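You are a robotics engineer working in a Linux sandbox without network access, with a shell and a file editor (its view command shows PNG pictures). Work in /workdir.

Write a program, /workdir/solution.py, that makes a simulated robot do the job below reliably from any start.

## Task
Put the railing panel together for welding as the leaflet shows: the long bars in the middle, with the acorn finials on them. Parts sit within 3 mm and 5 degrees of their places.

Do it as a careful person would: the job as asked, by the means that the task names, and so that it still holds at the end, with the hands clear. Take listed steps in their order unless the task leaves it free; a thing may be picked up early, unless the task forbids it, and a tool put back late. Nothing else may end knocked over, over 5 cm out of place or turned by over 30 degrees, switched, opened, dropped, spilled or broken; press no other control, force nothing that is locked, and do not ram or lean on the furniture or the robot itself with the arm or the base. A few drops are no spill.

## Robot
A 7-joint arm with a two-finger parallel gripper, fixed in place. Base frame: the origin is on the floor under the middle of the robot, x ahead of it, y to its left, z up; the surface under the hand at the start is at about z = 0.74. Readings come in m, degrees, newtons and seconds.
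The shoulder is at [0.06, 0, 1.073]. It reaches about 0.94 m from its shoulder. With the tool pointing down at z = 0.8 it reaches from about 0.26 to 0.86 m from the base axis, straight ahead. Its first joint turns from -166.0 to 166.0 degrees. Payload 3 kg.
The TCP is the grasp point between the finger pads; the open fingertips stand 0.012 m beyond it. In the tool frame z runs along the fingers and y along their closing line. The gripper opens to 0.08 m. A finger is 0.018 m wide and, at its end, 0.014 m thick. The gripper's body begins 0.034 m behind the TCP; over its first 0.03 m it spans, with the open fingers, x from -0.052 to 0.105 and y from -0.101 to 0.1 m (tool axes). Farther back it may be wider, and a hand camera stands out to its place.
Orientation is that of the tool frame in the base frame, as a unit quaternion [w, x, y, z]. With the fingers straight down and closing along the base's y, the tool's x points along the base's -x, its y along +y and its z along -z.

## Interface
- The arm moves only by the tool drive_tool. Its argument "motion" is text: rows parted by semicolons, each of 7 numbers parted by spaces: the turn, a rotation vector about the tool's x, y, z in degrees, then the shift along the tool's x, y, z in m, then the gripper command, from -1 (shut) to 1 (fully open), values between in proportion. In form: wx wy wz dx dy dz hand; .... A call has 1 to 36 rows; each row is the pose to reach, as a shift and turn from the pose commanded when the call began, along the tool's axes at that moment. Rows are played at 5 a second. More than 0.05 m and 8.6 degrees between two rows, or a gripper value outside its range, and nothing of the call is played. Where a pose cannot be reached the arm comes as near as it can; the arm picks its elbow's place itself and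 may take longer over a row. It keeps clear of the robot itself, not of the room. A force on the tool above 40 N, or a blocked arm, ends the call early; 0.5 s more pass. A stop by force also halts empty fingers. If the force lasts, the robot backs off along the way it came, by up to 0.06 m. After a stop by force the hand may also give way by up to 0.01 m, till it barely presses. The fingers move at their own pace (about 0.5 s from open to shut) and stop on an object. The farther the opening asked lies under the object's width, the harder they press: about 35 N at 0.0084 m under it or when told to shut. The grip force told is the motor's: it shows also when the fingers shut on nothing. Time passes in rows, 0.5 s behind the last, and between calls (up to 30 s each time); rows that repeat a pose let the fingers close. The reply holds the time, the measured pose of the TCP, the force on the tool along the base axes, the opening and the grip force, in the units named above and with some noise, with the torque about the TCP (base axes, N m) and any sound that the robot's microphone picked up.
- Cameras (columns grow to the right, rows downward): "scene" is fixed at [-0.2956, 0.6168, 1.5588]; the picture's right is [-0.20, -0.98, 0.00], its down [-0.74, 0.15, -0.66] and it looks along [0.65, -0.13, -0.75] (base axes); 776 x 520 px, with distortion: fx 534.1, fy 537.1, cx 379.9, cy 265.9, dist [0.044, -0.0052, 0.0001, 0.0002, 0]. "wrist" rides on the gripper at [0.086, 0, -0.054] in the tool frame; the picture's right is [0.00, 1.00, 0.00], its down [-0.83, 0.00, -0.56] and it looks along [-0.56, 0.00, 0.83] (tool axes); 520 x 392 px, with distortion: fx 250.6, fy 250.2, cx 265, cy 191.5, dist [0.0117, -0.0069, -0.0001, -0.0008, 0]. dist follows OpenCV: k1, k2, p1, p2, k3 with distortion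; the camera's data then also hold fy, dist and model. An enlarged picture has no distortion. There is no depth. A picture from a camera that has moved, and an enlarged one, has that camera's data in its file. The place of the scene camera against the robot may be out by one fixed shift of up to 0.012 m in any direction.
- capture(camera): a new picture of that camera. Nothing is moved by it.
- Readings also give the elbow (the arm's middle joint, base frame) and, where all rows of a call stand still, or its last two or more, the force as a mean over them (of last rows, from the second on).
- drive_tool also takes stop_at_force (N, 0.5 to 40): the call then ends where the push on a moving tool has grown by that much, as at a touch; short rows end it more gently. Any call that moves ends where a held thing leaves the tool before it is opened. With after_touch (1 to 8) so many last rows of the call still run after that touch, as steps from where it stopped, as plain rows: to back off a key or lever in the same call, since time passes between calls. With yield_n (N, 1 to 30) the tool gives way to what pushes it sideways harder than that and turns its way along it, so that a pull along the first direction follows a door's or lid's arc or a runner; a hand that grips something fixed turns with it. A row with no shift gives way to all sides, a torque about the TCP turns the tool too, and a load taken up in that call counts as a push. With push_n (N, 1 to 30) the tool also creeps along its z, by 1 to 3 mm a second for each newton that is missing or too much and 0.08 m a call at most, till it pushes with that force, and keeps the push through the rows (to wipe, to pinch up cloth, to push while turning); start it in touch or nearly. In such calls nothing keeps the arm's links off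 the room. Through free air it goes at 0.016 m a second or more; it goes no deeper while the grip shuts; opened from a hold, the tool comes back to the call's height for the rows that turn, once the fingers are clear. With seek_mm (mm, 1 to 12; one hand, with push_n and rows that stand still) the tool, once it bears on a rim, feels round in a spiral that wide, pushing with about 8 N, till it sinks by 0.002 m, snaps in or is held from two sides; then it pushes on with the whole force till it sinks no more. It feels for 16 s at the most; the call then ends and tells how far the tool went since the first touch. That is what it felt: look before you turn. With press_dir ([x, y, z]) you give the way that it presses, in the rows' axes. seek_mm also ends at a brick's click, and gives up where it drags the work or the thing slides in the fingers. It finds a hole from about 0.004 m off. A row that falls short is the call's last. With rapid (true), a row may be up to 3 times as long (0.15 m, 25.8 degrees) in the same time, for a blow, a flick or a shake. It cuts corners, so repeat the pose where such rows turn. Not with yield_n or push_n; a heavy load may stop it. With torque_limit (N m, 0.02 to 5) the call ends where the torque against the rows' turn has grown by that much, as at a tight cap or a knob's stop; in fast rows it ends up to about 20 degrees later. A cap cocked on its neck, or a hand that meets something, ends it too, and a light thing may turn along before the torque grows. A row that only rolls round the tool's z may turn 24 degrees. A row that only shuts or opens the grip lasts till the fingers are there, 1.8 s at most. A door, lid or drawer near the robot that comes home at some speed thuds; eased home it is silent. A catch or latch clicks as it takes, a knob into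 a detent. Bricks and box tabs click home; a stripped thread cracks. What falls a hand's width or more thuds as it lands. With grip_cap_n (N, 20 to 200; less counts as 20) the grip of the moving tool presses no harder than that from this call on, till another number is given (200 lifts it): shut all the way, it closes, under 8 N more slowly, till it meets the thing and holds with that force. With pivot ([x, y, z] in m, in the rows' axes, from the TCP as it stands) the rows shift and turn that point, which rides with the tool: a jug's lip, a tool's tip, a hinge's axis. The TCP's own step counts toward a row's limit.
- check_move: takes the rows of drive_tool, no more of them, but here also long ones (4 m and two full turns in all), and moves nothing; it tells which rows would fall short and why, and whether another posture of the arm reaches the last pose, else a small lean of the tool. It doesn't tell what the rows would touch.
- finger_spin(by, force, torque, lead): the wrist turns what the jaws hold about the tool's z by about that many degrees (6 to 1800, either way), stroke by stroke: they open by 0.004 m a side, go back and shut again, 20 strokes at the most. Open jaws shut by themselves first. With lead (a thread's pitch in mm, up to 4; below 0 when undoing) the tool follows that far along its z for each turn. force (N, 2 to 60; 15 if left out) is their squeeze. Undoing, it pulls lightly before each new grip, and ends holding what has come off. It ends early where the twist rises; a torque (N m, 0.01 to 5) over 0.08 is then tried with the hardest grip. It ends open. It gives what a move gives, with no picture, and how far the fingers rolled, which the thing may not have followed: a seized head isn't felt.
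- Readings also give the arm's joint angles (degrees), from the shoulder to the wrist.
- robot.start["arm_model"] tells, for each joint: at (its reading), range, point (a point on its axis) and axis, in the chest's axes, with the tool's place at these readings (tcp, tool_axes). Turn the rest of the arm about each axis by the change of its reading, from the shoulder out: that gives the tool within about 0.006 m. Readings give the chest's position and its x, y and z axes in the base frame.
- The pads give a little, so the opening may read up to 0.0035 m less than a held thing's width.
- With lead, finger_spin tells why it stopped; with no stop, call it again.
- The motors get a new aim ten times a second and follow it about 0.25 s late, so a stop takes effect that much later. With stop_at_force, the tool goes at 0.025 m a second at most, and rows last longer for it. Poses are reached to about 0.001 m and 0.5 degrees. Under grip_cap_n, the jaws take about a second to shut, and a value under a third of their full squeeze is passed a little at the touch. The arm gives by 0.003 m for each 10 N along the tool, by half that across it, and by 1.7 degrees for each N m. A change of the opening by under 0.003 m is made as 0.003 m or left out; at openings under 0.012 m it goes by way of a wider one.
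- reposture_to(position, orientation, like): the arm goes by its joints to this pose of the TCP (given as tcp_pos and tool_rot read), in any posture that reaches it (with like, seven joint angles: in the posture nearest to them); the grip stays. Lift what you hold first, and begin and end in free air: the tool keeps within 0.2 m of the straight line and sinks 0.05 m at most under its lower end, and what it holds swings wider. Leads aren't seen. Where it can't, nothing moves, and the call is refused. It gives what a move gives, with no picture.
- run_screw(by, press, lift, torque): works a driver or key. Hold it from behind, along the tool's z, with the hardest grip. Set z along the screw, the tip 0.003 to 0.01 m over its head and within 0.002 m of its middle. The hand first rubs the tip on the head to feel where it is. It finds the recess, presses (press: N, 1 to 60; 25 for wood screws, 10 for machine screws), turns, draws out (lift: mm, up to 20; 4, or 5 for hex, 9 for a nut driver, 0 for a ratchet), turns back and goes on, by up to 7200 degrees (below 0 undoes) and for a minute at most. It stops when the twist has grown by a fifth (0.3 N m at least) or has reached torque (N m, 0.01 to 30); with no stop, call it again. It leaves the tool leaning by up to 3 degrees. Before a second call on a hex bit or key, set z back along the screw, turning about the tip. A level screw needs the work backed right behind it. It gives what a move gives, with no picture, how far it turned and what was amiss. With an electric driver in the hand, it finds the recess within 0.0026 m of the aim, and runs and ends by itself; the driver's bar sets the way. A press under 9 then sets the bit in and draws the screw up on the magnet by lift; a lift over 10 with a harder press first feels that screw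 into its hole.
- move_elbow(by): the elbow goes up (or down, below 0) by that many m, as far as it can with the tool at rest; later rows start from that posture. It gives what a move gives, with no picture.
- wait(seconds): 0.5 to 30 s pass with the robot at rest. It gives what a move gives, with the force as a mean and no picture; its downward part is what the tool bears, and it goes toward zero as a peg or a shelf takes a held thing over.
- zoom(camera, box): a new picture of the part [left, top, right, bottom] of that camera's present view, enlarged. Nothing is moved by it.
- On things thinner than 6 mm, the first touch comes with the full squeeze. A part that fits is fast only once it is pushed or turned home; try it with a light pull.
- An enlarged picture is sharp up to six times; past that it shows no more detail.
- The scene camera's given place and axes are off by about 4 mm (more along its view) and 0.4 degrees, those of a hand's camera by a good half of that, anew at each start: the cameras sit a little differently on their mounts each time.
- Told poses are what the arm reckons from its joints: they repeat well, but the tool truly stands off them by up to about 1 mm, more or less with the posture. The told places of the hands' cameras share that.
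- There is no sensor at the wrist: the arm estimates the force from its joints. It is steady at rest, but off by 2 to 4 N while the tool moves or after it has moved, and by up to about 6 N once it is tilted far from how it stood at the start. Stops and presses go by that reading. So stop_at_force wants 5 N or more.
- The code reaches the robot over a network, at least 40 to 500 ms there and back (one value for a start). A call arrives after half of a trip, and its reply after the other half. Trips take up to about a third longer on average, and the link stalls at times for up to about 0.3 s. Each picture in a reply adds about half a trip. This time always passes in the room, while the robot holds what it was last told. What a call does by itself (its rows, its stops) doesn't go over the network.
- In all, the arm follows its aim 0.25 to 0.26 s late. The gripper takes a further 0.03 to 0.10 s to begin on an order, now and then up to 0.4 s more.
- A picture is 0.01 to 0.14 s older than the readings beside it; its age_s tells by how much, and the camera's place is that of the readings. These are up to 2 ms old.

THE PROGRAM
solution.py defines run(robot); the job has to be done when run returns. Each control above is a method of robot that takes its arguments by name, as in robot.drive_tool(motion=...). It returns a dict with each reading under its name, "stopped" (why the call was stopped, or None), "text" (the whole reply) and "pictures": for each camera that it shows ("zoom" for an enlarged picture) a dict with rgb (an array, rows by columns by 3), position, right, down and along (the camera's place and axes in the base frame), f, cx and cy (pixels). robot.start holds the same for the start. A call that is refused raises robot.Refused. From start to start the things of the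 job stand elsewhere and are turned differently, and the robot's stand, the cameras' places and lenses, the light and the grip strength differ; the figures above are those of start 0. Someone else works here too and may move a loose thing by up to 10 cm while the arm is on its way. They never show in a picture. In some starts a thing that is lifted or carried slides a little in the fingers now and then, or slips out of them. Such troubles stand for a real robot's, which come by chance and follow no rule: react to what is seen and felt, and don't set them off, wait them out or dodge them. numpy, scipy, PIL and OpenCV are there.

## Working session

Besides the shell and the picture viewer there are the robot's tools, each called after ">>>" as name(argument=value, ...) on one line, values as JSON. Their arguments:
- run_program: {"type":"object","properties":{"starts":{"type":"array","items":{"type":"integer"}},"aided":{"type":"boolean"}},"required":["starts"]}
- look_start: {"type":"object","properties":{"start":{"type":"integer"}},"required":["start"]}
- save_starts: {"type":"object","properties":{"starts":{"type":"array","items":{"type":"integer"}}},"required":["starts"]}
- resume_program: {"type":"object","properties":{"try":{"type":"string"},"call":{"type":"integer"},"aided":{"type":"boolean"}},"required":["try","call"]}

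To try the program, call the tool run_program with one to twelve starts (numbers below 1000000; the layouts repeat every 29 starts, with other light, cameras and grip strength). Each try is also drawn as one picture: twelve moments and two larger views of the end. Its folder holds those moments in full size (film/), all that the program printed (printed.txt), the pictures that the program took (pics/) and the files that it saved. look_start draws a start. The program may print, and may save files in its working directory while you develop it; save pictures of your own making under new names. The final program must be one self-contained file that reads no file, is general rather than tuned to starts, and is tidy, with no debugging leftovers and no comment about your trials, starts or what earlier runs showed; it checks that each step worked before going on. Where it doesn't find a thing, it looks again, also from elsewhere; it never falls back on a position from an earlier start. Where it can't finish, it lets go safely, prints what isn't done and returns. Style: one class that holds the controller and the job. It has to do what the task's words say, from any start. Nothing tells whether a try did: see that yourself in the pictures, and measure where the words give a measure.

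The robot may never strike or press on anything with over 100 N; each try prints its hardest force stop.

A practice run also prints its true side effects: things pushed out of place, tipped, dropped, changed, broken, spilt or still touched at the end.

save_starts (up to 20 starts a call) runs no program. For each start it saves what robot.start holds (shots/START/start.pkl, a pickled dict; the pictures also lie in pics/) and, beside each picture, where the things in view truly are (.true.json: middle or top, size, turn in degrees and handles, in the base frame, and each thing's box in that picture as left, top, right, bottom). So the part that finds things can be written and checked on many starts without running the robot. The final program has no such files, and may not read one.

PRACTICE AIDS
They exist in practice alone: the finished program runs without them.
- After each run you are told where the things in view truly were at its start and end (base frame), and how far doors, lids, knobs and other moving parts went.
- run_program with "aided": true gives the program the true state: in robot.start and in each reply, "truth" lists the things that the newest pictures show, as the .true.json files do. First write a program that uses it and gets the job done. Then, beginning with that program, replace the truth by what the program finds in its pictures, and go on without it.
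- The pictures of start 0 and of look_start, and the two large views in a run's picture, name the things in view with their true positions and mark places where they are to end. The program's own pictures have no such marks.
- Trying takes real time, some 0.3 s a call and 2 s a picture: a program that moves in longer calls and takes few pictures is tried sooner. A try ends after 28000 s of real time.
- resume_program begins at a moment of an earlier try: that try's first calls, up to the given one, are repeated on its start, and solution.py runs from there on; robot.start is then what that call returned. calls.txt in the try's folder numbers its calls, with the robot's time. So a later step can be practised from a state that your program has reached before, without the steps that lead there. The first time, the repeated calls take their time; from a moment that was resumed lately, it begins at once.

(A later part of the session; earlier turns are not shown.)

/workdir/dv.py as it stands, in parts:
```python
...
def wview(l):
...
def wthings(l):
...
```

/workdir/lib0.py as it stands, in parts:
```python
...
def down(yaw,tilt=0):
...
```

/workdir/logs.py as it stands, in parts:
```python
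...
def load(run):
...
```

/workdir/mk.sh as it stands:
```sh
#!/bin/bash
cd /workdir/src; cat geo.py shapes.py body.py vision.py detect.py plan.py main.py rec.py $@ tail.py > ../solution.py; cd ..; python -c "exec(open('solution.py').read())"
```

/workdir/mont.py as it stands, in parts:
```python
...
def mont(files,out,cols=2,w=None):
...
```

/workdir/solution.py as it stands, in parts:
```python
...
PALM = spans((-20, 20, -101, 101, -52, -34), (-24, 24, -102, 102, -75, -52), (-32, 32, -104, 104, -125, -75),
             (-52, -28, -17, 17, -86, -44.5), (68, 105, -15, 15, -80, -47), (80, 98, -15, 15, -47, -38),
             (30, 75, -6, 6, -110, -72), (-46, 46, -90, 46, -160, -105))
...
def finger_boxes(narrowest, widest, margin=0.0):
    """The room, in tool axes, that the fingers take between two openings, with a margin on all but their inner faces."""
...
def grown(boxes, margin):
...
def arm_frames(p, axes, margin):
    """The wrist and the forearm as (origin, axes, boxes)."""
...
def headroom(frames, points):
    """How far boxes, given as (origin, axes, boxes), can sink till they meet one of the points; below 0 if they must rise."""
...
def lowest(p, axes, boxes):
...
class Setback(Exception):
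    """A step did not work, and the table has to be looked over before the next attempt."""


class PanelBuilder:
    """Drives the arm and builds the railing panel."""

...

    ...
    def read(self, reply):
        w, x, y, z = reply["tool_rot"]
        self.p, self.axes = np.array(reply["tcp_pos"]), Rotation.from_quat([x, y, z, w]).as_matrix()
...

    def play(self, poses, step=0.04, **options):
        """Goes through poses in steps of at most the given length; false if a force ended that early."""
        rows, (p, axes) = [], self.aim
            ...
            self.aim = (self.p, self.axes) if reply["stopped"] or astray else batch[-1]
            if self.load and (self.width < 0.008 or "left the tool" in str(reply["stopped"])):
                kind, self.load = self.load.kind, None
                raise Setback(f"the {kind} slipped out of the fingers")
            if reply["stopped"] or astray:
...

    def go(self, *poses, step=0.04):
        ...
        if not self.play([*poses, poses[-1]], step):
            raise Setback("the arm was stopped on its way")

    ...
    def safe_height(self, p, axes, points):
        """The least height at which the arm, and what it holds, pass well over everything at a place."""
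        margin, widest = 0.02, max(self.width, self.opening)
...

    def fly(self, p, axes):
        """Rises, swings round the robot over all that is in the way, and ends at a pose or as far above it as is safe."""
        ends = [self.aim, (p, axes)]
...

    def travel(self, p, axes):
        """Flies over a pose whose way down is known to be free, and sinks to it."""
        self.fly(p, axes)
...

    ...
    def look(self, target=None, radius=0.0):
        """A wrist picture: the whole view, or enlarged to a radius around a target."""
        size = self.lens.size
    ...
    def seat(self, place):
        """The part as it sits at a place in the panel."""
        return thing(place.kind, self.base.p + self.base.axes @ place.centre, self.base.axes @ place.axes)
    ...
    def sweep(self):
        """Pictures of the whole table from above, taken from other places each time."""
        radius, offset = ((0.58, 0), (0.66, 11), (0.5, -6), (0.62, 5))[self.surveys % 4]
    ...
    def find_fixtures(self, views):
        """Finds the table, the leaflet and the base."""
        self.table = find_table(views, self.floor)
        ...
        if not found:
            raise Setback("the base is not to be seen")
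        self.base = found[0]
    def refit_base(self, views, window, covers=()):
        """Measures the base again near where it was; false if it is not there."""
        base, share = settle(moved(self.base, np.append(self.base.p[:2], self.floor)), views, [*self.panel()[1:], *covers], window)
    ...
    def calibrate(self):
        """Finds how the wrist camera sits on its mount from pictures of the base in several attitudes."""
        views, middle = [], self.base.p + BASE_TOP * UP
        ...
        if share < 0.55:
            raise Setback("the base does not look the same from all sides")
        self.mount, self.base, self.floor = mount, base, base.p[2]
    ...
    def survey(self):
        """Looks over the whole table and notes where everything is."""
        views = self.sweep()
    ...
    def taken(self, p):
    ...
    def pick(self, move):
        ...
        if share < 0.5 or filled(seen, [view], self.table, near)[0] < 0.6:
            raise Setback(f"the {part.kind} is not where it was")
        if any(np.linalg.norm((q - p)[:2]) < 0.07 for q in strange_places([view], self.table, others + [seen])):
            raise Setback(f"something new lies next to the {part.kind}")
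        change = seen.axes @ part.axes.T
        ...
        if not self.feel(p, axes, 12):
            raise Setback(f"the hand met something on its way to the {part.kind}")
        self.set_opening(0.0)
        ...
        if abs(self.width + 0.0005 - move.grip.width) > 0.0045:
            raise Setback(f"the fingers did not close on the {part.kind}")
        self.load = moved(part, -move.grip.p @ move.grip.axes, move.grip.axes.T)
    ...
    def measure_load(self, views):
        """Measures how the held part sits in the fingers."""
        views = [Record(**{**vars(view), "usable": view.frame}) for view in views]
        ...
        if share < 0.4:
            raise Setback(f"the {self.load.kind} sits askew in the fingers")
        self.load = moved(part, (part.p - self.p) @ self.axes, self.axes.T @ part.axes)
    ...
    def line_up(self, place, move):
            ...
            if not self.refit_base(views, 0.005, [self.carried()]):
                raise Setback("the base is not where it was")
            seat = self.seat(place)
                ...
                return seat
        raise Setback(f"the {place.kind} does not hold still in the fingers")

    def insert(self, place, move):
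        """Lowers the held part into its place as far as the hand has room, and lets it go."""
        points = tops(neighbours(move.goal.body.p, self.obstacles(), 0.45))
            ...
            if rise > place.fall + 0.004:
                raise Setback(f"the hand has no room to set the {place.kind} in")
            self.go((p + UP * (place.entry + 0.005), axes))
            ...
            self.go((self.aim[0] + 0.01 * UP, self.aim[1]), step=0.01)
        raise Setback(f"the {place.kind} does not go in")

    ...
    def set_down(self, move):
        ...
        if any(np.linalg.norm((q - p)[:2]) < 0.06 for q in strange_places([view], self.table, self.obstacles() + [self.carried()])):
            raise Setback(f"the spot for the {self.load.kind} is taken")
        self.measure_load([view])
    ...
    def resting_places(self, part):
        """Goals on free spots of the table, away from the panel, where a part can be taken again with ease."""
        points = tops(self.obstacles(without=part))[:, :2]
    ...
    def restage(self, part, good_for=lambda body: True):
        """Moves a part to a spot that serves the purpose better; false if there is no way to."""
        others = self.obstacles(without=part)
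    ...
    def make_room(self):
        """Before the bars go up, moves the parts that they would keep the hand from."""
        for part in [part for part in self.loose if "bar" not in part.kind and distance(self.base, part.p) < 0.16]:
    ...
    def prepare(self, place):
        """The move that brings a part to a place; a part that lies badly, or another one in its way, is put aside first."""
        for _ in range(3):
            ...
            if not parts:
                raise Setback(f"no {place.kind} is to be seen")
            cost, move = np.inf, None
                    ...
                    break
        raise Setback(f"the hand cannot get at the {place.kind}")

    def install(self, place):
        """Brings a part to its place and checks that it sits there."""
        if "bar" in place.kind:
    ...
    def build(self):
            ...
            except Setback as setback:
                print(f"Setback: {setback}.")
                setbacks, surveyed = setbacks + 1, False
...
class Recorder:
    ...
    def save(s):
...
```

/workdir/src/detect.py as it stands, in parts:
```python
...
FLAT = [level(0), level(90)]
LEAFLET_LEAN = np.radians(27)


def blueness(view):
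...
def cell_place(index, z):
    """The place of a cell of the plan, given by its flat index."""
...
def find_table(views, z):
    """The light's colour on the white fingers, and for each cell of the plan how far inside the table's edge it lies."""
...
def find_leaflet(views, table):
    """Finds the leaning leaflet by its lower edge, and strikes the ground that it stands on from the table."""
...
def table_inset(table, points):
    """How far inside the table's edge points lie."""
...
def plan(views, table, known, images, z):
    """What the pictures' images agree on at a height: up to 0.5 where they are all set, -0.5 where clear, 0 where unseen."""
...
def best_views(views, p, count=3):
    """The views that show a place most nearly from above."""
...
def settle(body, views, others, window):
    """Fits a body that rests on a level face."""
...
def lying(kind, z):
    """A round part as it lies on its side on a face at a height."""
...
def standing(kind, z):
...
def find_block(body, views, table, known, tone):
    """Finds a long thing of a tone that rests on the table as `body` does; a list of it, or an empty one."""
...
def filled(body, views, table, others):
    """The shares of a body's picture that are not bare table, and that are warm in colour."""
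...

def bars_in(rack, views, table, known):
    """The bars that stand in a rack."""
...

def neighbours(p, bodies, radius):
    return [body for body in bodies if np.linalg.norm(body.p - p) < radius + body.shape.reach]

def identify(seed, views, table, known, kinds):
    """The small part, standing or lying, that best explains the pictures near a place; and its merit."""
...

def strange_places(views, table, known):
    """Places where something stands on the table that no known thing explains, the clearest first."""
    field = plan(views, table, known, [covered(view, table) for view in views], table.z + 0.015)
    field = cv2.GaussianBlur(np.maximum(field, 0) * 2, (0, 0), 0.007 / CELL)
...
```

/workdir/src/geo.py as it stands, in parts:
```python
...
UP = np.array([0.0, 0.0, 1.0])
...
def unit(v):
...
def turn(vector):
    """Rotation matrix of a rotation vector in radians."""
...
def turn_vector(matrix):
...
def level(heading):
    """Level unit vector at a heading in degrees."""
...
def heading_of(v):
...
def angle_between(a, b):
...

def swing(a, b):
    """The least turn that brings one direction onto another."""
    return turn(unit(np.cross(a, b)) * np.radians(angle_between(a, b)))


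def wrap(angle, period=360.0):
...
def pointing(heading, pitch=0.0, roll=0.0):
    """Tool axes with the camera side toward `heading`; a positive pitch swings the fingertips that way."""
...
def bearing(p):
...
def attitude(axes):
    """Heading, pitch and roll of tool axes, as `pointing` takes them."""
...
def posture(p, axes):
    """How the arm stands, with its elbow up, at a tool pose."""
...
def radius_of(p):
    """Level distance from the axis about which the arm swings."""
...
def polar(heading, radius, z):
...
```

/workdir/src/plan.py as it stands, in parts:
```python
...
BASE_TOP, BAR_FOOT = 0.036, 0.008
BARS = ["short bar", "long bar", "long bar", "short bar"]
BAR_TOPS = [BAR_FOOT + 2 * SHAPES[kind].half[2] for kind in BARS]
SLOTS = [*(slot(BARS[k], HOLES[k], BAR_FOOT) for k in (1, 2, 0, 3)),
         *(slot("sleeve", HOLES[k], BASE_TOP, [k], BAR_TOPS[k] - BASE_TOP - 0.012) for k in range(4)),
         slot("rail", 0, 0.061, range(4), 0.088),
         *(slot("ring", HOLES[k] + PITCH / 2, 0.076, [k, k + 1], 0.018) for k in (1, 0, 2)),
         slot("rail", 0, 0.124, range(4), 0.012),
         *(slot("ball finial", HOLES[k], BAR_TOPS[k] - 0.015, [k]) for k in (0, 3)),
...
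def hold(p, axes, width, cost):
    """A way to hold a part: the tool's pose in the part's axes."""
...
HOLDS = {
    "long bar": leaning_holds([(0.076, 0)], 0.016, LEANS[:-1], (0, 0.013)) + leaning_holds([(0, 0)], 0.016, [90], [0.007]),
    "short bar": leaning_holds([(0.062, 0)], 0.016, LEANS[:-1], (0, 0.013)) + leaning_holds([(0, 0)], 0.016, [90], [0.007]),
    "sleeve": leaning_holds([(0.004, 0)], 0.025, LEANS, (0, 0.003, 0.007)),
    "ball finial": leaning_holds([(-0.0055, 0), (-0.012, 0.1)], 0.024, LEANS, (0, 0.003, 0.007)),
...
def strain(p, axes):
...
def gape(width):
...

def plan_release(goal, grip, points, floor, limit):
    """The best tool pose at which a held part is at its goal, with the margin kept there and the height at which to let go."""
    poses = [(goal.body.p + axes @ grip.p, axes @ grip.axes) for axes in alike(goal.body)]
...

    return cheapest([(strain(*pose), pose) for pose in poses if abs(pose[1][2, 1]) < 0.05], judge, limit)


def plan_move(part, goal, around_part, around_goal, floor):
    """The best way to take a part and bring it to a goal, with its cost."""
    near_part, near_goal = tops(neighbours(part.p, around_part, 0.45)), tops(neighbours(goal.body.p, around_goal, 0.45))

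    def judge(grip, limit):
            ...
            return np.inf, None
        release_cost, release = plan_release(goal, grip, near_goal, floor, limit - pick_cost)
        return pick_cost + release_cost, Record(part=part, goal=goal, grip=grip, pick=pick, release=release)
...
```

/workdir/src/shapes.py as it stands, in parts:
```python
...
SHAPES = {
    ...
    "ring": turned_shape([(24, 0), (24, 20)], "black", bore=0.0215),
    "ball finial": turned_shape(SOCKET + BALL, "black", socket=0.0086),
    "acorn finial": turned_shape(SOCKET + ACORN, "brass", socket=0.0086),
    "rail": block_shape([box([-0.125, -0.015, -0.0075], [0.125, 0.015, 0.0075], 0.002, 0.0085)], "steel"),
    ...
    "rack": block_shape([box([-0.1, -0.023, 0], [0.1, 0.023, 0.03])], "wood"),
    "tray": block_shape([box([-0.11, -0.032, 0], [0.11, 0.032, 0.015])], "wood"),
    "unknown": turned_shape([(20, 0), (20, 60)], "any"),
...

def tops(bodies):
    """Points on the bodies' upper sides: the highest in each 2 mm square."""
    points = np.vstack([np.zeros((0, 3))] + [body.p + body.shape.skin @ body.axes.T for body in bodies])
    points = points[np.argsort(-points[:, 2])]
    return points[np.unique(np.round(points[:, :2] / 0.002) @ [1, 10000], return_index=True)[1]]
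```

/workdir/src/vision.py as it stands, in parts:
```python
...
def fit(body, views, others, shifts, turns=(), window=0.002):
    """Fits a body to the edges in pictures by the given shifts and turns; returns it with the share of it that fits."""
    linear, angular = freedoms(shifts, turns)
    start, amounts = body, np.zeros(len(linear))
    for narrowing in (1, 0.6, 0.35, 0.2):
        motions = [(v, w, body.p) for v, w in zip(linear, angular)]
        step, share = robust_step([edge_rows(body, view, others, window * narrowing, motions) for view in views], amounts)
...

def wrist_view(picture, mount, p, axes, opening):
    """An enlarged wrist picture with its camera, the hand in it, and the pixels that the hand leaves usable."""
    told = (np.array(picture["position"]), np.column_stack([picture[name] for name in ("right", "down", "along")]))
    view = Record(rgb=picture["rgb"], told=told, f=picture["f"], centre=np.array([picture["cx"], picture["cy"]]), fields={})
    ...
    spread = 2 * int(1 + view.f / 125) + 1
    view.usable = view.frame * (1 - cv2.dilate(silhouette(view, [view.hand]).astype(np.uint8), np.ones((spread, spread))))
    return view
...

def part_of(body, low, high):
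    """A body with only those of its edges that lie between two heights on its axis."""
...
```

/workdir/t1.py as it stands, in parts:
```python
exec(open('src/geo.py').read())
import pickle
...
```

View /workdir/v/a.png

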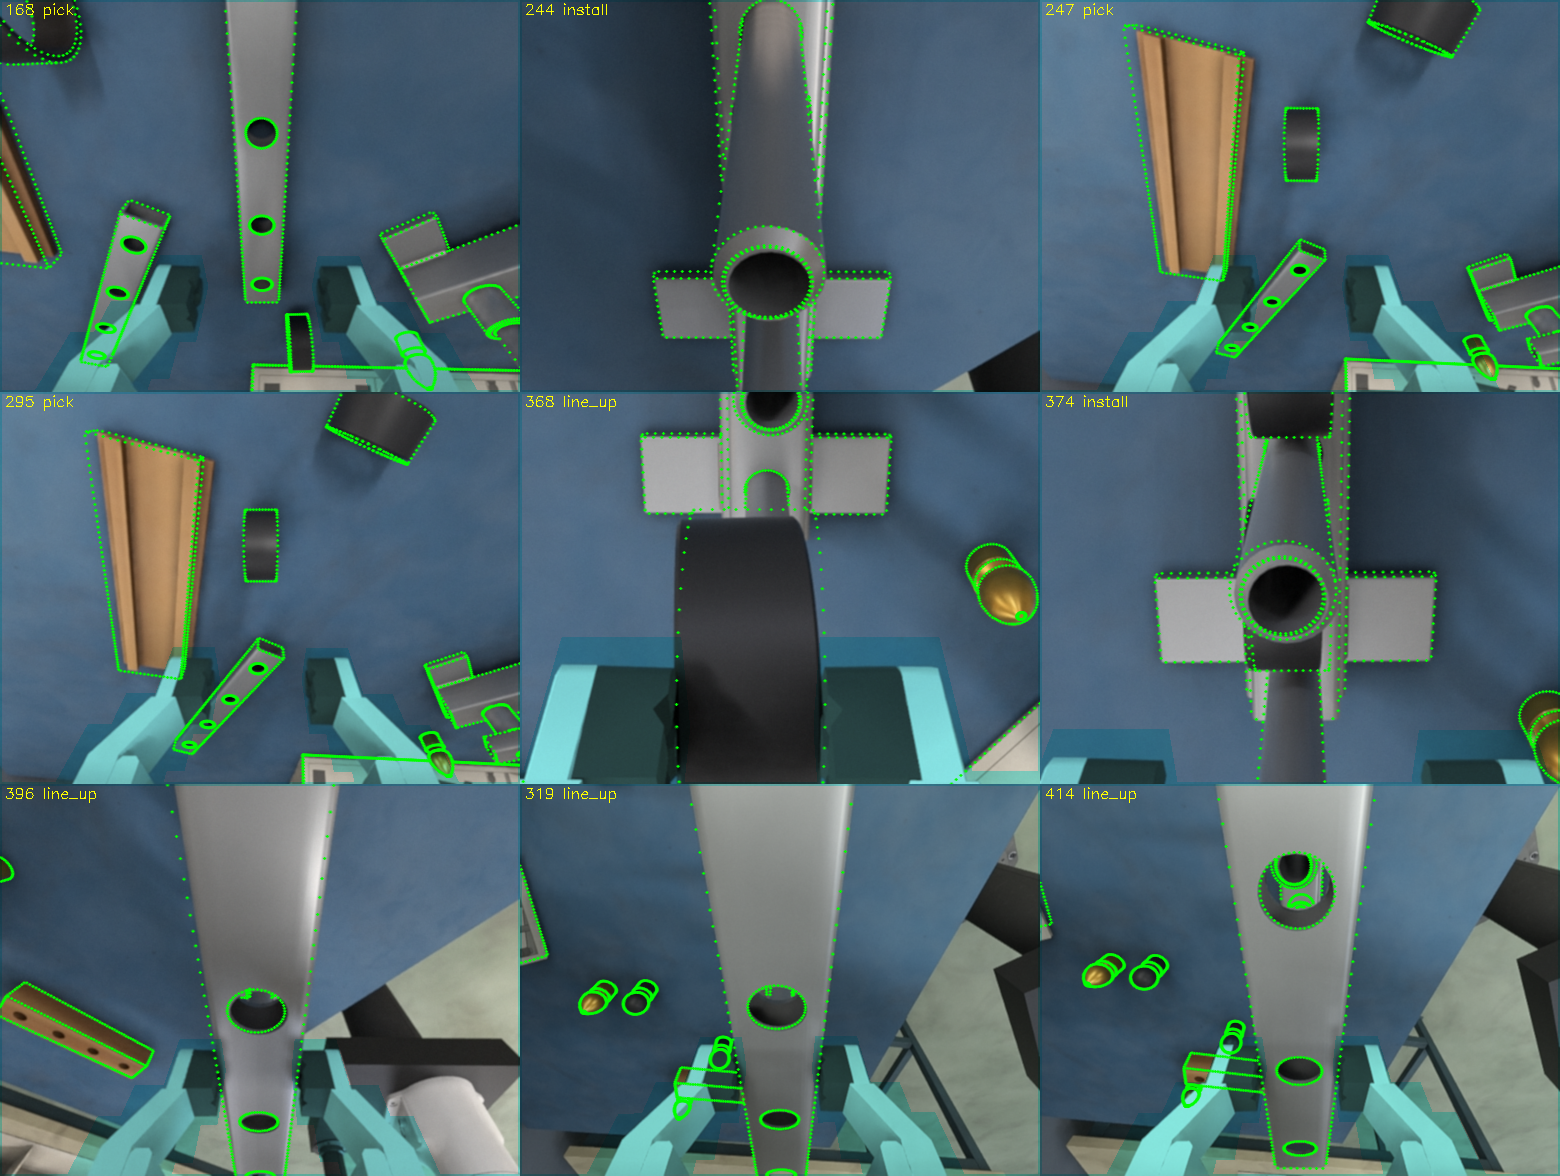

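```bash
cd /workdir && cat > t10.py <<'E'
from dv import *
ims=[]
for st in (0,3):
    L=load(f'runs/008_start{st}')
    w=[l for l in L if l['name']=='zoom' and l['tag']=='pick'][0]
    V=[mkview(l,w['world']['mount']) for l in L[:24] if l['name']=='zoom' and l['tag']=='sweep']
    T=wthings(w);rack=[t for t in T if t.kind=='rack'][0];z=w['world']['floor']
    table=find_table(V,z);known=[t for t in T if t.kind in('rack','tray','leaflet','base')];found=[]
    for x in RACK_HOLES:
        foot = rack.p + x * rack.axes[:, 0];near=best_views(V,foot+.15*UP)
        G=[thing(kind, foot + (0.004 + SHAPES[kind].half[2]) * UP) for kind in ("long bar", "short bar")]
        R=[slide(g,near,known+found,FLAT,0.006) for g in G];b,m=max(R,key=lambda p:p[1])
        print(st,foot*1e3,[round(r[1],2) for r in R],filled(b,near,table,known))
        if m>.4: found.append(b)
    ims+=[draw(v,T,T,k=1) for v in near]
L=load('runs/008_start1')
for i in (247,):
    v=wview(L[i]);ims.append(cv2.resize(v.rgb[20:300,60:250,::-1],None,fx=1.4,fy=1.4))
mont(ims,'v/a.png',3)
E
python t10.py
```

```text
0 [197.16 630.04 741.69] [0.25, 0.68] [0.9188873767852783, 0.0]
0 [232.62 665.29 741.69] [0.67, 0.33] [0.9294705390930176, 0.0]
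0 [268.08 700.53 741.69] [0.0, 0.0] [0.0, 0.0]
0 [303.54 735.78 741.69] [0.72, 0.33] [0.9609283208847046, 0.0062500000931322575]
3 [233.07 594.88 741.65] [0.31, 0.74] [0.9287921786308289, 0.0]
3 [268.54 630.12 741.65] [0.75, 0.29] [0.9533495306968689, 0.0]
3 [304.01 665.36 741.65] [0.0, 0.0] [0.0, 0.0]
3 [339.48 700.59 741.65] [0.77, 0.36] [0.9680806398391724, 0.0]
```

View /workdir/v/a.png

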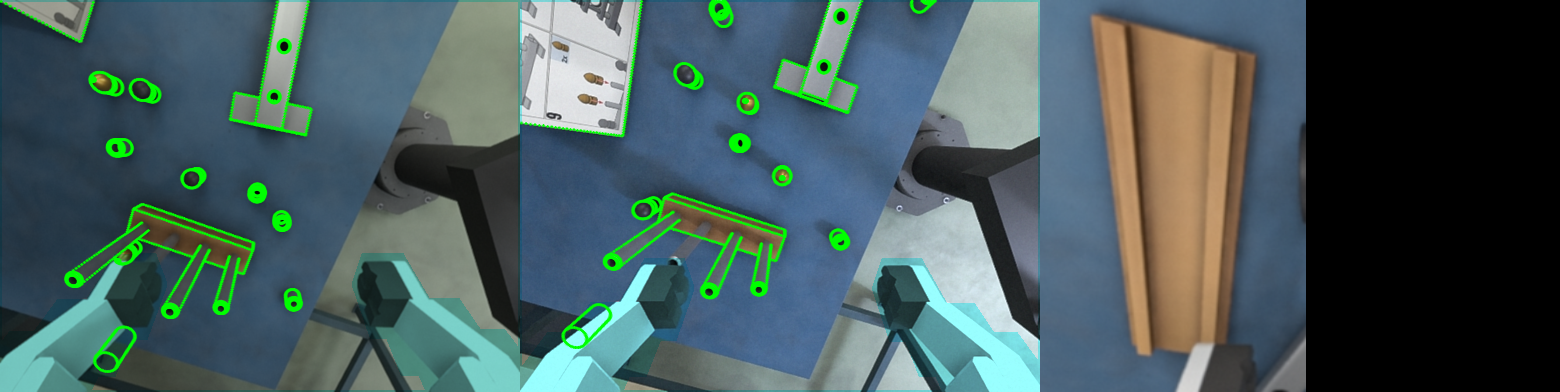

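```bash
cd /workdir && cat > t11.py <<'E'
from dv import *
ims=[]
for st in (0,1,3):
    L=load(f'runs/008_start{st}')
    for l in L:
        if l['name']!='zoom' or 'world' not in l: continue
        T=[t for t in wthings(l) if t.kind=='tray']
        if not T: continue
        v=wview(l);t=T[0];u,d=project(v,t.p)
        if in_frame(v,u[None],30)[0] and v.f/d>1100: print(st,l['i'],l['tag'],u,v.f/d,(v.eye-t.p)@t.axes)
E
python t11.py
```

```text
0 313 pick [116.68 169.3 ] 1507.481446614738 [-0.08  0.1   0.14]
1 247 pick [155.08 183.49] 1155.7714601180414 [-0.14  0.07  0.18]
1 295 pick [153.93 191.48] 1145.8729809222152 [-0.14  0.06  0.18]
1 340 pick [164.6  195.98] 1129.8864368766174 [-0.14  0.06  0.18]
3 239 line_up [190.55 280.74] 1109.9126546750363 [-0.07  0.43  0.28]
3 245 line_up [195.61 277.32] 1117.3678384283783 [-0.06  0.43  0.28]
```

```bash
cd /workdir && cat > t12.py <<'E'
from dv import *
L=load('runs/008_start0')
w=L[313]['world'];t0=[t for t in wthings(L[313]) if t.kind=='tray'][0]
V=[]
for l in L:
    if l['name']!='zoom': continue
    v=mkview(l,w['mount']);u,d=project(v,t0.p)
    if in_frame(v,u[None],50)[0] and d<0.5 and l['tag']!='line_up': V.append(v)
print(len(V));V=V[:12]+[wview(L[313])]
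def tray(a):
    l,wd,h,i,o,H=a/1000
    return block_shape([box([-l,-wd,0],[l,wd,h]),box([-l,i,h],[l,o,H]),box([-l,-o,h],[l,-i,H])],'wood')
a=np.array([110,35,6,16,26,16.]);t=thing('tray',[*t0.p[:2],w['floor']],t0.axes,tray(a))
def sc(a,t):
    b=thing('tray',t.p,t.axes,tray(a));b,s=fit(b,V[-1:]+V[:5],(),[(d,.01) for d in FLAT],[(UP,5)],0.003)
    return s+slide(b,V[-1:]+V[:5],(),FLAT,0.0005)[1],b
best,t=sc(a,t)
for st in (3,2,1):
  for rep in range(2):
    for k in range(6):
        for d in (st,-st):
            c=a.copy();c[k]+=d;s,b=sc(c,t)
            if s>best: best,a,t=s,c,b
  print(a,best)
v=V[-1];im=draw(v,[t],k=3)[100:1000,0:800];u=project(V[0],t.p)[0].astype(int)*3
mont([im,cv2.resize(v.rgb[:,:,::-1],None,fx=3,fy=3,interpolation=cv2.INTER_CUBIC)[100:1000,0:800]],'v/a.png',2,600)
E
python t12.py
```

```text
19
[110.  35.   3.  19.  29.  13.] 1.5362990623064485
[110.  35.   5.  19.  27.  13.] 1.5972068172162805
[109.  34.   5.  18.  27.  13.] 1.6420901060945428
```

View /workdir/v/a.png

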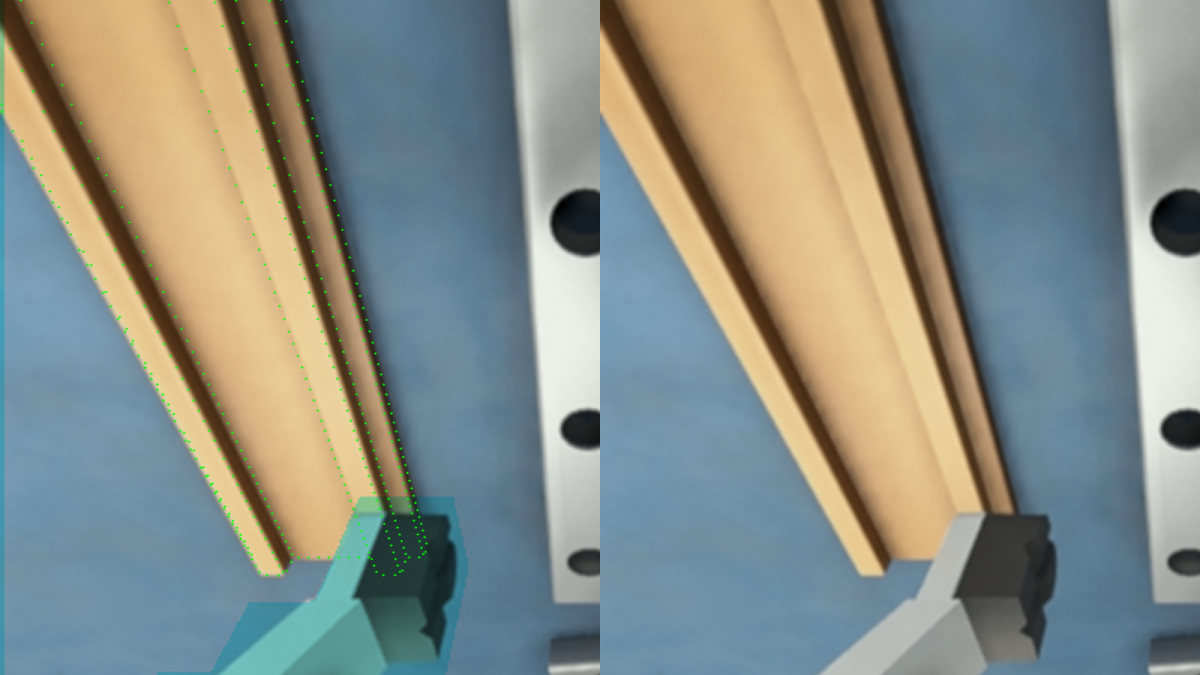

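```bash
cd /workdir && cp -r src src_v1 && python - <<'E'
import re
def sub(f,a,b,n=1):
    s=open(f).read();assert s.count(a)>=1,(f,a);open(f,'w').write(s.replace(a,b) if n==0 else s.replace(a,b,n))
sub('src/shapes.py','''    "tray": block_shape([box([-0.11, -0.032, 0], [0.11, 0.032, 0.015])], "wood"),''',
'''    "tray": block_shape([box([-0.11, -0.035, 0], [0.11, 0.035, 0.004]), box([-0.11, -0.027, 0.004], [0.11, -0.017, 0.014]),
                         box([-0.11, 0.017, 0.004], [0.11, 0.027, 0.014])], "wood"),''')
sub('src/shapes.py','\n\n\n\n\ndef tops','\n\n\ndef tops')
sub('src/vision.py','''    linear, angular = freedoms(shifts, turns)
    start, amounts = body, np.zeros(len(linear))
    for narrowing in (1, 0.6, 0.35, 0.2):
''','''    linear, angular = freedoms(shifts, turns)
    start, amounts, share = body, np.zeros(len(linear)), 0.0
    for narrowing in (1, 0.6, 0.35, 0.2) if views else ():
''')
sub('src/vision.py','''def wrist_view(picture, mount, p, axes, opening):
    """An enlarged wrist picture with its camera, the hand in it, and the pixels that the hand leaves usable."""''',
'''def wrist_view(picture, mount, p, axes, opening, held=()):
    """An enlarged wrist picture with its camera, the hand in it, and the pixels that the hand and its load leave usable."""''')
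sub('src/vision.py','silhouette(view, [view.hand])','silhouette(view, [view.hand, *held])')
s=open('src/detect.py').read()
a=s.index('def bars_in');b=s.index('def neighbours')
s=s[:a]+'''def rack_bars(rack, kind):
    """Bars of a kind as they would stand in each hole of a rack."""
    return [thing(kind, rack.p + x * rack.axes[:, 0] + (0.004 + SHAPES[kind].half[2]) * UP) for x in RACK_HOLES]


def bars_in(rack, views, table, known):
    """The bars that stand in a rack."""
    found = []
    for guesses in zip(rack_bars(rack, "long bar"), rack_bars(rack, "short bar")):
        tips = [slide(tip_of(bar), views, known, FLAT, 0.006) for bar in guesses]
        tip, match = max(tips, key=lambda pair: pair[1])
        bar = thing(tip.kind, tip.p)
        if match > 0.4 and slide(bar, views, known, FLAT, 0.002)[1] > 0.4 and filled(bar, views, table, known)[0] > 0.6:
            found.append(bar)
    return found


'''+s[b:]
a=s.index('def identify');b=s.index('def strange_places')
s=s[:a]+'''def still_there(body, views, table, known):
    """Whether pictures show a thing where it was."""
    near, others = best_views(views, body.p), [other for other in neighbours(body.p, known, 0.15) if other is not body]
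    seen, share = settle(slide(body, near, others, FLAT, 0.004)[0], near, others, 0.002)
    return share > 0.5 and np.linalg.norm(seen.p - body.p) < 0.003 and filled(seen, near, table, others)[0] > 0.6


def clashes(body, others):
    """Whether a body would reach into one of the others."""
    skin = body.p + body.shape.skin[::4] @ body.axes.T
    return any(distance(other, skin, hollow=True).min() < -0.0025 for other in neighbours(body.p, others, body.shape.reach))


def identify(seed, views, table, known, kinds):
    """The part, standing, lying or leaning, that best explains the pictures near a place just over a face; and its merit."""
    others, ground = neighbours(seed, known, 0.15), seed - SEED_HEIGHT * UP

    def tried(body, heading):
        return slide(moved(body, body.p + ground, turn(UP * np.radians(heading)) @ body.axes), views, others, FLAT, 0.014)

    def rated(body, share):
        cover, warmth = filled(body, views, table, others)
        if (warmth > 0.4) != (body.shape.tone == "brass") or clashes(body, others):
            return body, 0.0
        return body, (share + slide(body, views, others, FLAT, 0.0005)[1]) / 2 * min(cover / 0.75, 1)

    def best_of(pairs, count=1):
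        return sorted(pairs, key=lambda pair: -pair[1])[:count]

    guesses = best_of([tried(standing(kind, 0), 0) for kind in kinds], 3)
    results = [rated(*settle(body, views, others, 0.003)) for body, _ in guesses]
    if best_of(results)[0][1] < 0.7:
        for kind in kinds:
            guesses += best_of([tried(lying(kind, 0), heading) for heading in range(0, 360 if "finial" in kind else 180, 15)], 2)
        results += [rated(*settle(body, views, others, 0.003)) for body, _ in best_of(guesses[len(results):], 4)]
    if best_of(results)[0][1] < 0.6:
        for body, _ in best_of(guesses, 3):
            for window in (0.006, 0.003):
                body, share = fit(body, views, others, [(d, 0.005) for d in np.eye(3)], [(d, 15) for d in np.eye(3)], window)
            results.append(rated(body, share - 0.15))
    return best_of(results)[0]


def ledges(bodies, spacing):
    """Places, about so far apart, just over the upper faces of blocks, where a fallen part could lie."""
    places = []
    for body in bodies:
        for solid in body.shape.solids if body.kind in ("base", "rack", "tray", "rail") else ():
            counts = np.maximum(np.round(2 * solid.half[:2] / spacing), 1)
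            for x, y in itertools.product(*((2 * np.arange(count) + 1) / count - 1 for count in counts)):
                places.append(body.p + body.axes @ (solid.centre + solid.half * [x, y, 1]) + SEED_HEIGHT * UP)
    return places


'''+s[b:]
s=s.replace('table.z + 0.015','table.z + SEED_HEIGHT').replace('LEAFLET_LEAN = np.radians(27)\n','LEAFLET_LEAN = np.radians(27)\nSEED_HEIGHT = 0.015\n')
s=s.replace('''    return [cell_place(index, table.z + SEED_HEIGHT) for index in peaks[np.argsort(-field.ravel()[peaks])]]''',
'''    places = [cell_place(index, table.z + SEED_HEIGHT) for index in peaks[np.argsort(-field.ravel()[peaks])]]
    return [p for p in places if radius_of(p) < 0.97 and not taken(p, known)]''')
s=s.replace('''def strange_places''','''def taken(p, bodies):
    return any(distance(body, p) < 0.008 for body in bodies)


def strange_places''')
open('src/detect.py','w').write(s)
s=open('src/vision.py').read()
a=s.index('def part_of')
s=s[:a]+'''def tip_of(bar):
    """A standing bar with only the edges of its upper end."""
    edges = bar.shape.edges
    return thing(bar.kind, bar.p, bar.axes, Record(**{**vars(bar.shape), "edges": edges[edges[:, 2] > bar.shape.half[2] - 0.02]}))
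'''
open('src/vision.py','w').write(s)
sub('src/plan.py','''def plan_release(goal, grip, points, floor, limit):
    """The best tool pose at which a held part is at its goal, with the margin kept there and the height at which to let go."""''',
'''def plan_release(goal, grip, points, floor, limit, now):
    """The best tool pose, coming from the axes `now`, at which a held part is at its goal; with the height at which to let go."""''')
sub('src/plan.py','''    return cheapest([(strain(*pose), pose) for pose in poses if abs(pose[1][2, 1]) < 0.05], judge, limit)''',
'''    upright = [(p, axes) for p, axes in poses if abs(axes[2, 1]) < 0.07]
    return cheapest([(strain(p, axes) + turn_between(now, axes) / 200, (p, axes)) for p, axes in upright], judge, limit)''')
sub('src/plan.py','near_goal, floor, limit - pick_cost)','near_goal, floor, limit - pick_cost, pick[1])')
sub('src/plan.py','''def plan_move(part, goal, around_part, around_goal, floor):''','''def plan_move(part, goal, others, floor):''')
sub('src/plan.py','''tops(neighbours(part.p, around_part, 0.45)), tops(neighbours(goal.body.p, around_goal, 0.45))''','''(tops(neighbours(body.p, others, 0.45)) for body in (part, goal.body))''')
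sub('src/geo.py','''def swing(a, b):
    """The least turn that brings one direction onto another."""
    return turn(unit(np.cross(a, b)) * np.radians(angle_between(a, b)))
''','''def turn_between(a, b):
    """Degrees of turn between two sets of axes."""
    return float(np.degrees(np.arccos(np.clip((np.sum(a * b) - 1) / 2, -1, 1))))
''')
open('src/geo.py','a').write('''

def within_reach(p, axes):
    """A place, drawn toward the robot as far as the arm needs to hold the tool there."""
    while posture(p, axes).stretch > 0.7 and radius_of(p) > 0.3:
        p = p - 0.005 * level(bearing(p))
    return p
''')
E
cat > src/main.py <<'E'


class Setback(Exception):
    """A step did not work, and the table has to be looked over before the next attempt."""


class PanelBuilder:
    """Drives the arm and builds the railing panel."""

    TABLE_HEIGHT = 0.74
    SMALL_PARTS = ("sleeve", "ring", "ball finial", "acorn finial")
    # Where successive attempts at a place aim: mm along and across the panel.
    AIMS = ((0, 0), (0, 0), (0, 1.2), (0, -1.2), (1.2, 0), (-1.2, 0))

    def __init__(self, robot):
        self.robot = robot
        self.read(robot.start)
        self.aim, self.opening = (self.p, self.axes), 0.08
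        camera = robot.start["pictures"]["wrist"]
        self.lens = Record(eye=(camera["position"] - self.p) @ self.axes, f=camera["f"], centre=np.array([camera["cx"], camera["cy"]]),
                           axes=self.axes.T @ np.column_stack([camera[name] for name in ("right", "down", "along")]),
                           size=np.array(camera["rgb"].shape[1::-1]))
        self.mount, self.floor = np.zeros(6), self.TABLE_HEIGHT
        self.table = self.base = self.load = None
        self.fixtures, self.loose, self.placed, self.surveys = [], [], [], 0

    # Moving

    def read(self, reply):
        w, x, y, z = reply["tool_rot"]
        self.p, self.axes = np.array(reply["tcp_pos"]), Rotation.from_quat([x, y, z, w]).as_matrix()
        self.width, self.elbow = reply["width"], np.array(reply["elbow"])

    def play(self, poses, step=0.04, **options):
        """Goes through poses in steps of at most the given length; false if a force ended that early."""
        rows, (p, axes) = [], self.aim
        for next_p, next_axes in poses:
            rotation = turn_vector(axes.T @ next_axes)
            count = int(max(np.linalg.norm(next_p - p) / step, turn_between(axes, next_axes) / 8.2)) + 1
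            rows += [(p + (next_p - p) * t, axes @ turn(rotation * t)) for t in np.arange(1, count + 1) / count]
            p, axes = next_p, next_axes
        while rows:
            p, axes = self.aim
            count = 1
            while count < min(len(rows), 36) and turn_between(axes, rows[count][1]) < 165:
                count += 1
            batch, rows = rows[:count], rows[count:]
            numbers = [[*np.degrees(turn_vector(axes.T @ a)), *((q - p) @ axes), self.opening / 0.04 - 1] for q, a in batch]
            reply = self.robot.drive_tool(motion="; ".join(" ".join(f"{n:.5f}" for n in row) for row in numbers), **options)
            self.read(reply)
            astray = np.linalg.norm(self.p - batch[-1][0]) > 0.012 or turn_between(self.axes, batch[-1][1]) > 4
            self.aim = (self.p, self.axes) if reply["stopped"] or astray else batch[-1]
            if self.load and (self.width < 0.008 or "left the tool" in str(reply["stopped"])):
                kind, self.load = self.load.kind, None
                raise Setback(f"the {kind} slipped out of the fingers")
            if reply["stopped"] or astray:
                return False
        return True

    def go(self, *poses, step=0.04):
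        """Goes through poses in free air and comes to rest at the last, where the reckoned aim is trued by the readings."""
        if not self.play([*poses, poses[-1]], step):
            raise Setback("the arm was stopped on its way")
        p, axes = self.aim
        self.aim = (p + 0.25 * (self.p - p), turn(0.25 * turn_vector(self.axes @ axes.T)) @ axes)

    def feel(self, p, axes, force):
        """Creeps straight down to a pose from over it; false if it met something before."""
        if self.play([(np.append(p[:2], self.aim[0][2] - 0.001), axes), (p, axes)], 0.005, stop_at_force=force):
            return True
        self.aim = (np.append(p[:2], self.p[2]), axes)
        return False

    def rise(self, height):
        self.go((self.aim[0] + height * UP, self.aim[1]), step=0.012)

    def set_opening(self, opening):
        self.opening = opening
        self.play([self.aim])

    def safe_height(self, p, axes, points):
        """The least height at which the arm, and what it holds, pass well over everything at a place."""
        margin, widest = 0.02, max(self.width, self.opening)
        frames = [(p, axes, np.vstack([finger_boxes(-2 * margin, widest + 2 * margin, margin) + [[0], [1]] * UP * 0.012, grown(PALM, margin)]))]
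        if self.load:
            half = self.load.shape.half
            frames.append((p + axes @ self.load.p, axes @ self.load.axes, grown(np.array([[-half, half]]), margin)))
        over_table = self.floor + 0.035 - min(lowest(*frame) for frame in frames)
        return p[2] + max(over_table, -headroom(frames + arm_frames(p, axes, margin), points))

    def fly(self, p, axes):
        """Rises, swings round the robot over all that is in the way, and ends at a pose or as far above it as is safe."""
        ends = [self.aim, (p, axes)]
        places = np.array([[bearing(q), radius_of(q)] for q, _ in ends])
        attitudes = np.array([attitude(a) for _, a in ends])
        attitudes[:, 0] = places[:, 0] + 225 + wrap(attitudes[:, 0] - places[:, 0] - 225)
        if abs(attitudes[1, 0] - attitudes[0, 0]) > 40:
            attitudes = np.array([attitudes[0], attitudes[0] * [1, 0, 0], attitudes[1] * [1, 0, 0], attitudes[1]])
        turned = np.append(0, np.cumsum(np.linalg.norm(np.diff(attitudes, axis=0), axis=1) + 1e-3))
        length = np.hypot(np.radians(places[1, 0] - places[0, 0]) * places[:, 1].max(), places[1, 1] - places[0, 1])
        points, route, needs = tops(self.obstacles()), [], []
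        for t in np.linspace(0, 1, int(max(length / 0.03, turned[-1] / 7.5)) + 2):
            lean = pointing(*(np.interp(t * turned[-1], turned, column) for column in attitudes.T))
            q = polar(*(places[0] + t * (places[1] - places[0])), self.aim[0][2] + t * (p[2] - self.aim[0][2]))
            if 0 < t < 1:
                q = within_reach(np.append(q[:2], min(self.aim[0][2], p[2])) if self.load else q, lean)
            route.append((q, lean))
            needs.append(max(self.safe_height(q, lean, points), q[2]))
        needs = ndimage.maximum_filter1d(needs, 3)
        heights = np.minimum(np.maximum.accumulate(needs), np.maximum.accumulate(needs[::-1])[::-1])
        self.go(*[(np.append(q[:2], z), lean) for (q, lean), z in zip(route[:1] + route, [heights[0], *heights])])
        if self.elbow[2] < posture(self.p, self.axes).elbow[2] - 0.02:
            self.read(self.robot.move_elbow(by=0.2))

    def travel(self, p, axes):
        """Flies over a pose whose way down is known to be free, and sinks to it."""
        self.fly(p, axes)
        if self.p[2] > p[2] + 0.003:
            self.go((p, axes), step=0.025)

    # What is known

    def seat(self, place):
        """The part as it sits at a place in the panel."""
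        return thing(place.kind, self.base.p + self.base.axes @ place.centre, self.base.axes @ place.axes)

    def panel(self):
        return [self.base, *map(self.seat, self.placed)] if self.base else []

    def obstacles(self, without=None):
        return self.fixtures + self.panel() + [part for part in self.loose if part is not without]

    def held(self):
        """A list of the held part, where it is now; empty if there is none."""
        return [moved(self.load, self.p + self.axes @ self.load.p, self.axes @ self.load.axes)] if self.load else []

    def missing(self, kind):
        """How many parts of a kind are neither in the panel, nor in the hand, nor known to lie about."""
        return sum(place.kind == kind for place in SLOTS) - sum(body.kind == kind for body in self.placed + self.loose + self.held())

    # Seeing

    def look(self, target=None, radius=0.0):
        """A wrist picture: the whole view, or enlarged to a radius around a target."""
        size = self.lens.size
        centre, half = size / 2, size / 2
        if target is not None:
            pixel, depth = project(self.lens, (target - self.p) @ self.axes)
            half = half * np.clip(radius * self.lens.f / depth / half[1], 1 / 6, 1)
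            centre = np.clip(pixel, half, size - half)
        reply = self.robot.zoom(camera="wrist", box=[int(round(n)) for n in (*(centre - half), *(centre + half))])
        return wrist_view(reply["pictures"]["zoom"], self.mount, self.p, self.axes, self.width, self.held())

    def sweep(self):
        """Pictures of the whole table from above, taken from other places each time."""
        radius, offset = ((0.58, 0), (0.66, 11), (0.5, -6), (0.62, 5))[self.surveys % 4]
        self.surveys += 1
        first, views = bearing(self.base.p if self.base else self.p) + offset, []
        for way, rows in ((-1, slice(0, 50)), (1, slice(60, 170))):
            for angle in first + 22 * way * np.arange(way > 0, 6):
                if abs(angle) > 120:
                    break
                self.fly(polar(angle, radius, self.floor + 0.33), pointing(angle + 270, 22))
                views.append(self.look())
                if (blueness(views[-1])[rows] > 0.3).mean() < 0.2:
                    break
        return views

    def examine(self, p, radius=0.07, across=None):
        """Two enlarged pictures of a place from above; from the two sides of a block, if one is given."""
        heading = bearing(p) + 270
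        if across:
            heading = bearing(p) + 245 + wrap(heading_of(across.axes[:, 1]) - bearing(p) - 245, 180)
        axes, views = pointing(heading, 22), []
        for ahead, aside in ((0.01, 0.03), (-0.13, -0.03)):
            q = p + ahead * level(heading) + aside * (-1) ** self.surveys * level(heading + 90)
            self.fly(within_reach(polar(bearing(q), max(radius_of(q), 0.36), max(self.floor + 0.22, p[2] + 0.14)), axes), axes)
            views.append(self.look(p, radius))
        return views

    def find_base(self, views):
        """Finds the table, the leaflet and the base."""
        self.table = find_table(views, self.floor)
        self.fixtures = find_leaflet(views, self.table)
        if self.base and self.refit_base(best_views(views, self.base.p), 0.008):
            return
        found = find_block(thing("base", UP * self.floor), views, self.table, self.fixtures, "steel")
        if not found:
            raise Setback("the base is not to be seen")
        self.base = found[0]

    def refit_base(self, views, window):
        """Measures the base again near where it was; false if it is not there."""
        base, share = settle(moved(self.base, np.append(self.base.p[:2], self.floor)), views, self.panel()[1:], window)
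        if share > 0.5:
            self.base = base
        return share > 0.5

    def calibrate(self):
        """Finds how the wrist camera sits on its mount from pictures of the base in several attitudes."""
        views, middle = [], self.base.p + BASE_TOP * UP
        for heading, pitch in ((270, 30), (330, 0), (255, 0), (180, 0), (105, 0), (105, 30)):
            self.fly(middle + 0.21 * UP, pointing(bearing(middle) + heading, pitch))
            views.append(self.look(middle, 0.12))
        mount, base, share = calibrate(self.base, views)
        if share < 0.55:
            raise Setback("the base does not look the same from all sides")
        self.mount, self.base, self.floor = mount, base, base.p[2]

    def find_bars(self, rack):
        """Notes the bars that stand in a rack."""
        others = [part for part in self.loose if not ("bar" in part.kind and part.axes[2, 2] > 0.9 and distance(rack, part.p) < 0.07)]
        self.loose = others + rack_bars(rack, "long bar")
        views = self.examine(rack.p + 0.14 * UP, 0.1, rack)
        self.loose = others
        self.loose += bars_in(rack, views, self.table, self.obstacles())

    def study(self, p, on_ledges=False):
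        """Looks closely at a place and notes what is there: a part, or else something to keep away from."""
        views = self.examine(p)
        for seed in ledges(self.obstacles(), 0.02) if on_ledges else ():
            kinds = [kind for kind in self.SMALL_PARTS if self.missing(kind) > 0]
            if kinds and np.linalg.norm(seed - p) < 0.05 and not taken(seed, self.obstacles()):
                part, merit = identify(seed, views, self.table, self.obstacles(), kinds)
                if merit > 0.58:
                    self.loose.append(part)
        for seed in strange_places(views, self.table, self.obstacles()):
            if np.linalg.norm((seed - p)[:2]) < 0.05 and not taken(seed, self.obstacles()):
                part, merit = identify(seed, views, self.table, self.obstacles(), self.SMALL_PARTS)
                if merit > 0.5:
                    self.loose.append(part)
                else:
                    self.fixtures.append(thing("unknown", seed))

    def survey(self):
        """Looks over the whole table and notes where everything is."""
        mishap, views = self.p, self.sweep()
        self.find_base(views)
        if not self.mount.any():
            self.calibrate()
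            for view in views:
                mount_view(view, self.mount)
                view.fields.pop("table")
            self.find_base(views)
        table, before = self.table, self.loose
        self.loose = []
        for kind in ("tray", "rack"):
            self.fixtures += find_block(thing(kind, UP * table.z), views, table, self.obstacles(), "wood")
        self.loose = [part for part in before if still_there(part, views, table, self.obstacles() + before)]
        for rack in [body for body in self.fixtures if body.kind == "rack"]:
            if self.missing("long bar") or self.missing("short bar"):
                self.find_bars(rack)
        for rest in (standing("rail", table.z), lying("long bar", table.z), lying("short bar", table.z)):
            for _ in range(self.missing(rest.kind)):
                self.loose += find_block(rest, views, table, self.obstacles(), "steel")
        places = strange_places(views, table, self.obstacles())[:20] + [part.p for part in before if part.kind in self.SMALL_PARTS]
        while places := [p for p in places if not taken(p, self.obstacles())]:
            places.sort(key=lambda p: np.linalg.norm(p - self.p))
            self.study(places.pop(0))
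        place = SLOTS[len(self.placed)]
        if self.missing(place.kind) > 0 and self.seated(place):
            self.placed.append(place)
        for p in sorted(ledges(self.obstacles(), 0.07), key=lambda p: np.linalg.norm((p - mishap)[:2])):
            if any(self.missing(kind) > 0 for kind in self.SMALL_PARTS):
                self.fixtures = [body for body in self.fixtures if body.kind != "unknown" or np.linalg.norm((body.p - p)[:2]) > 0.05]
                self.study(p, on_ledges=True)

    def measure_load(self, views):
        """Measures how the held part sits in the fingers."""
        views = [Record(**{**vars(view), "usable": view.frame}) for view in views]
        x, y, z = self.axes.T
        covers, (part,) = [views[0].hand], self.held()
        best = (None, 0.0)
        for angles, enough in (((0,), 0.75), ((-2, 2, -5, 5), 0.55), ((-9, 9, -14, 14, -20, 20, -30, 30), 0.0)):
            for swivel in (turn(y * np.radians(angle)) for angle in angles):
                guess = slide(moved(part, self.p + swivel @ (part.p - self.p), swivel @ part.axes), views, covers, [x, z], 0.008)[0]
                fitted = fit(guess, views, covers, [(x, 0.002), (z, 0.002), (y, 0.001)], [(y, 3), (x, 1), (z, 0.3)], 0.002)
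                best = max(best, fitted, key=lambda pair: pair[1])
            if best[1] > enough:
                break
        part, share = best
        if share < 0.4:
            raise Setback(f"the {self.load.kind} sits askew in the fingers")
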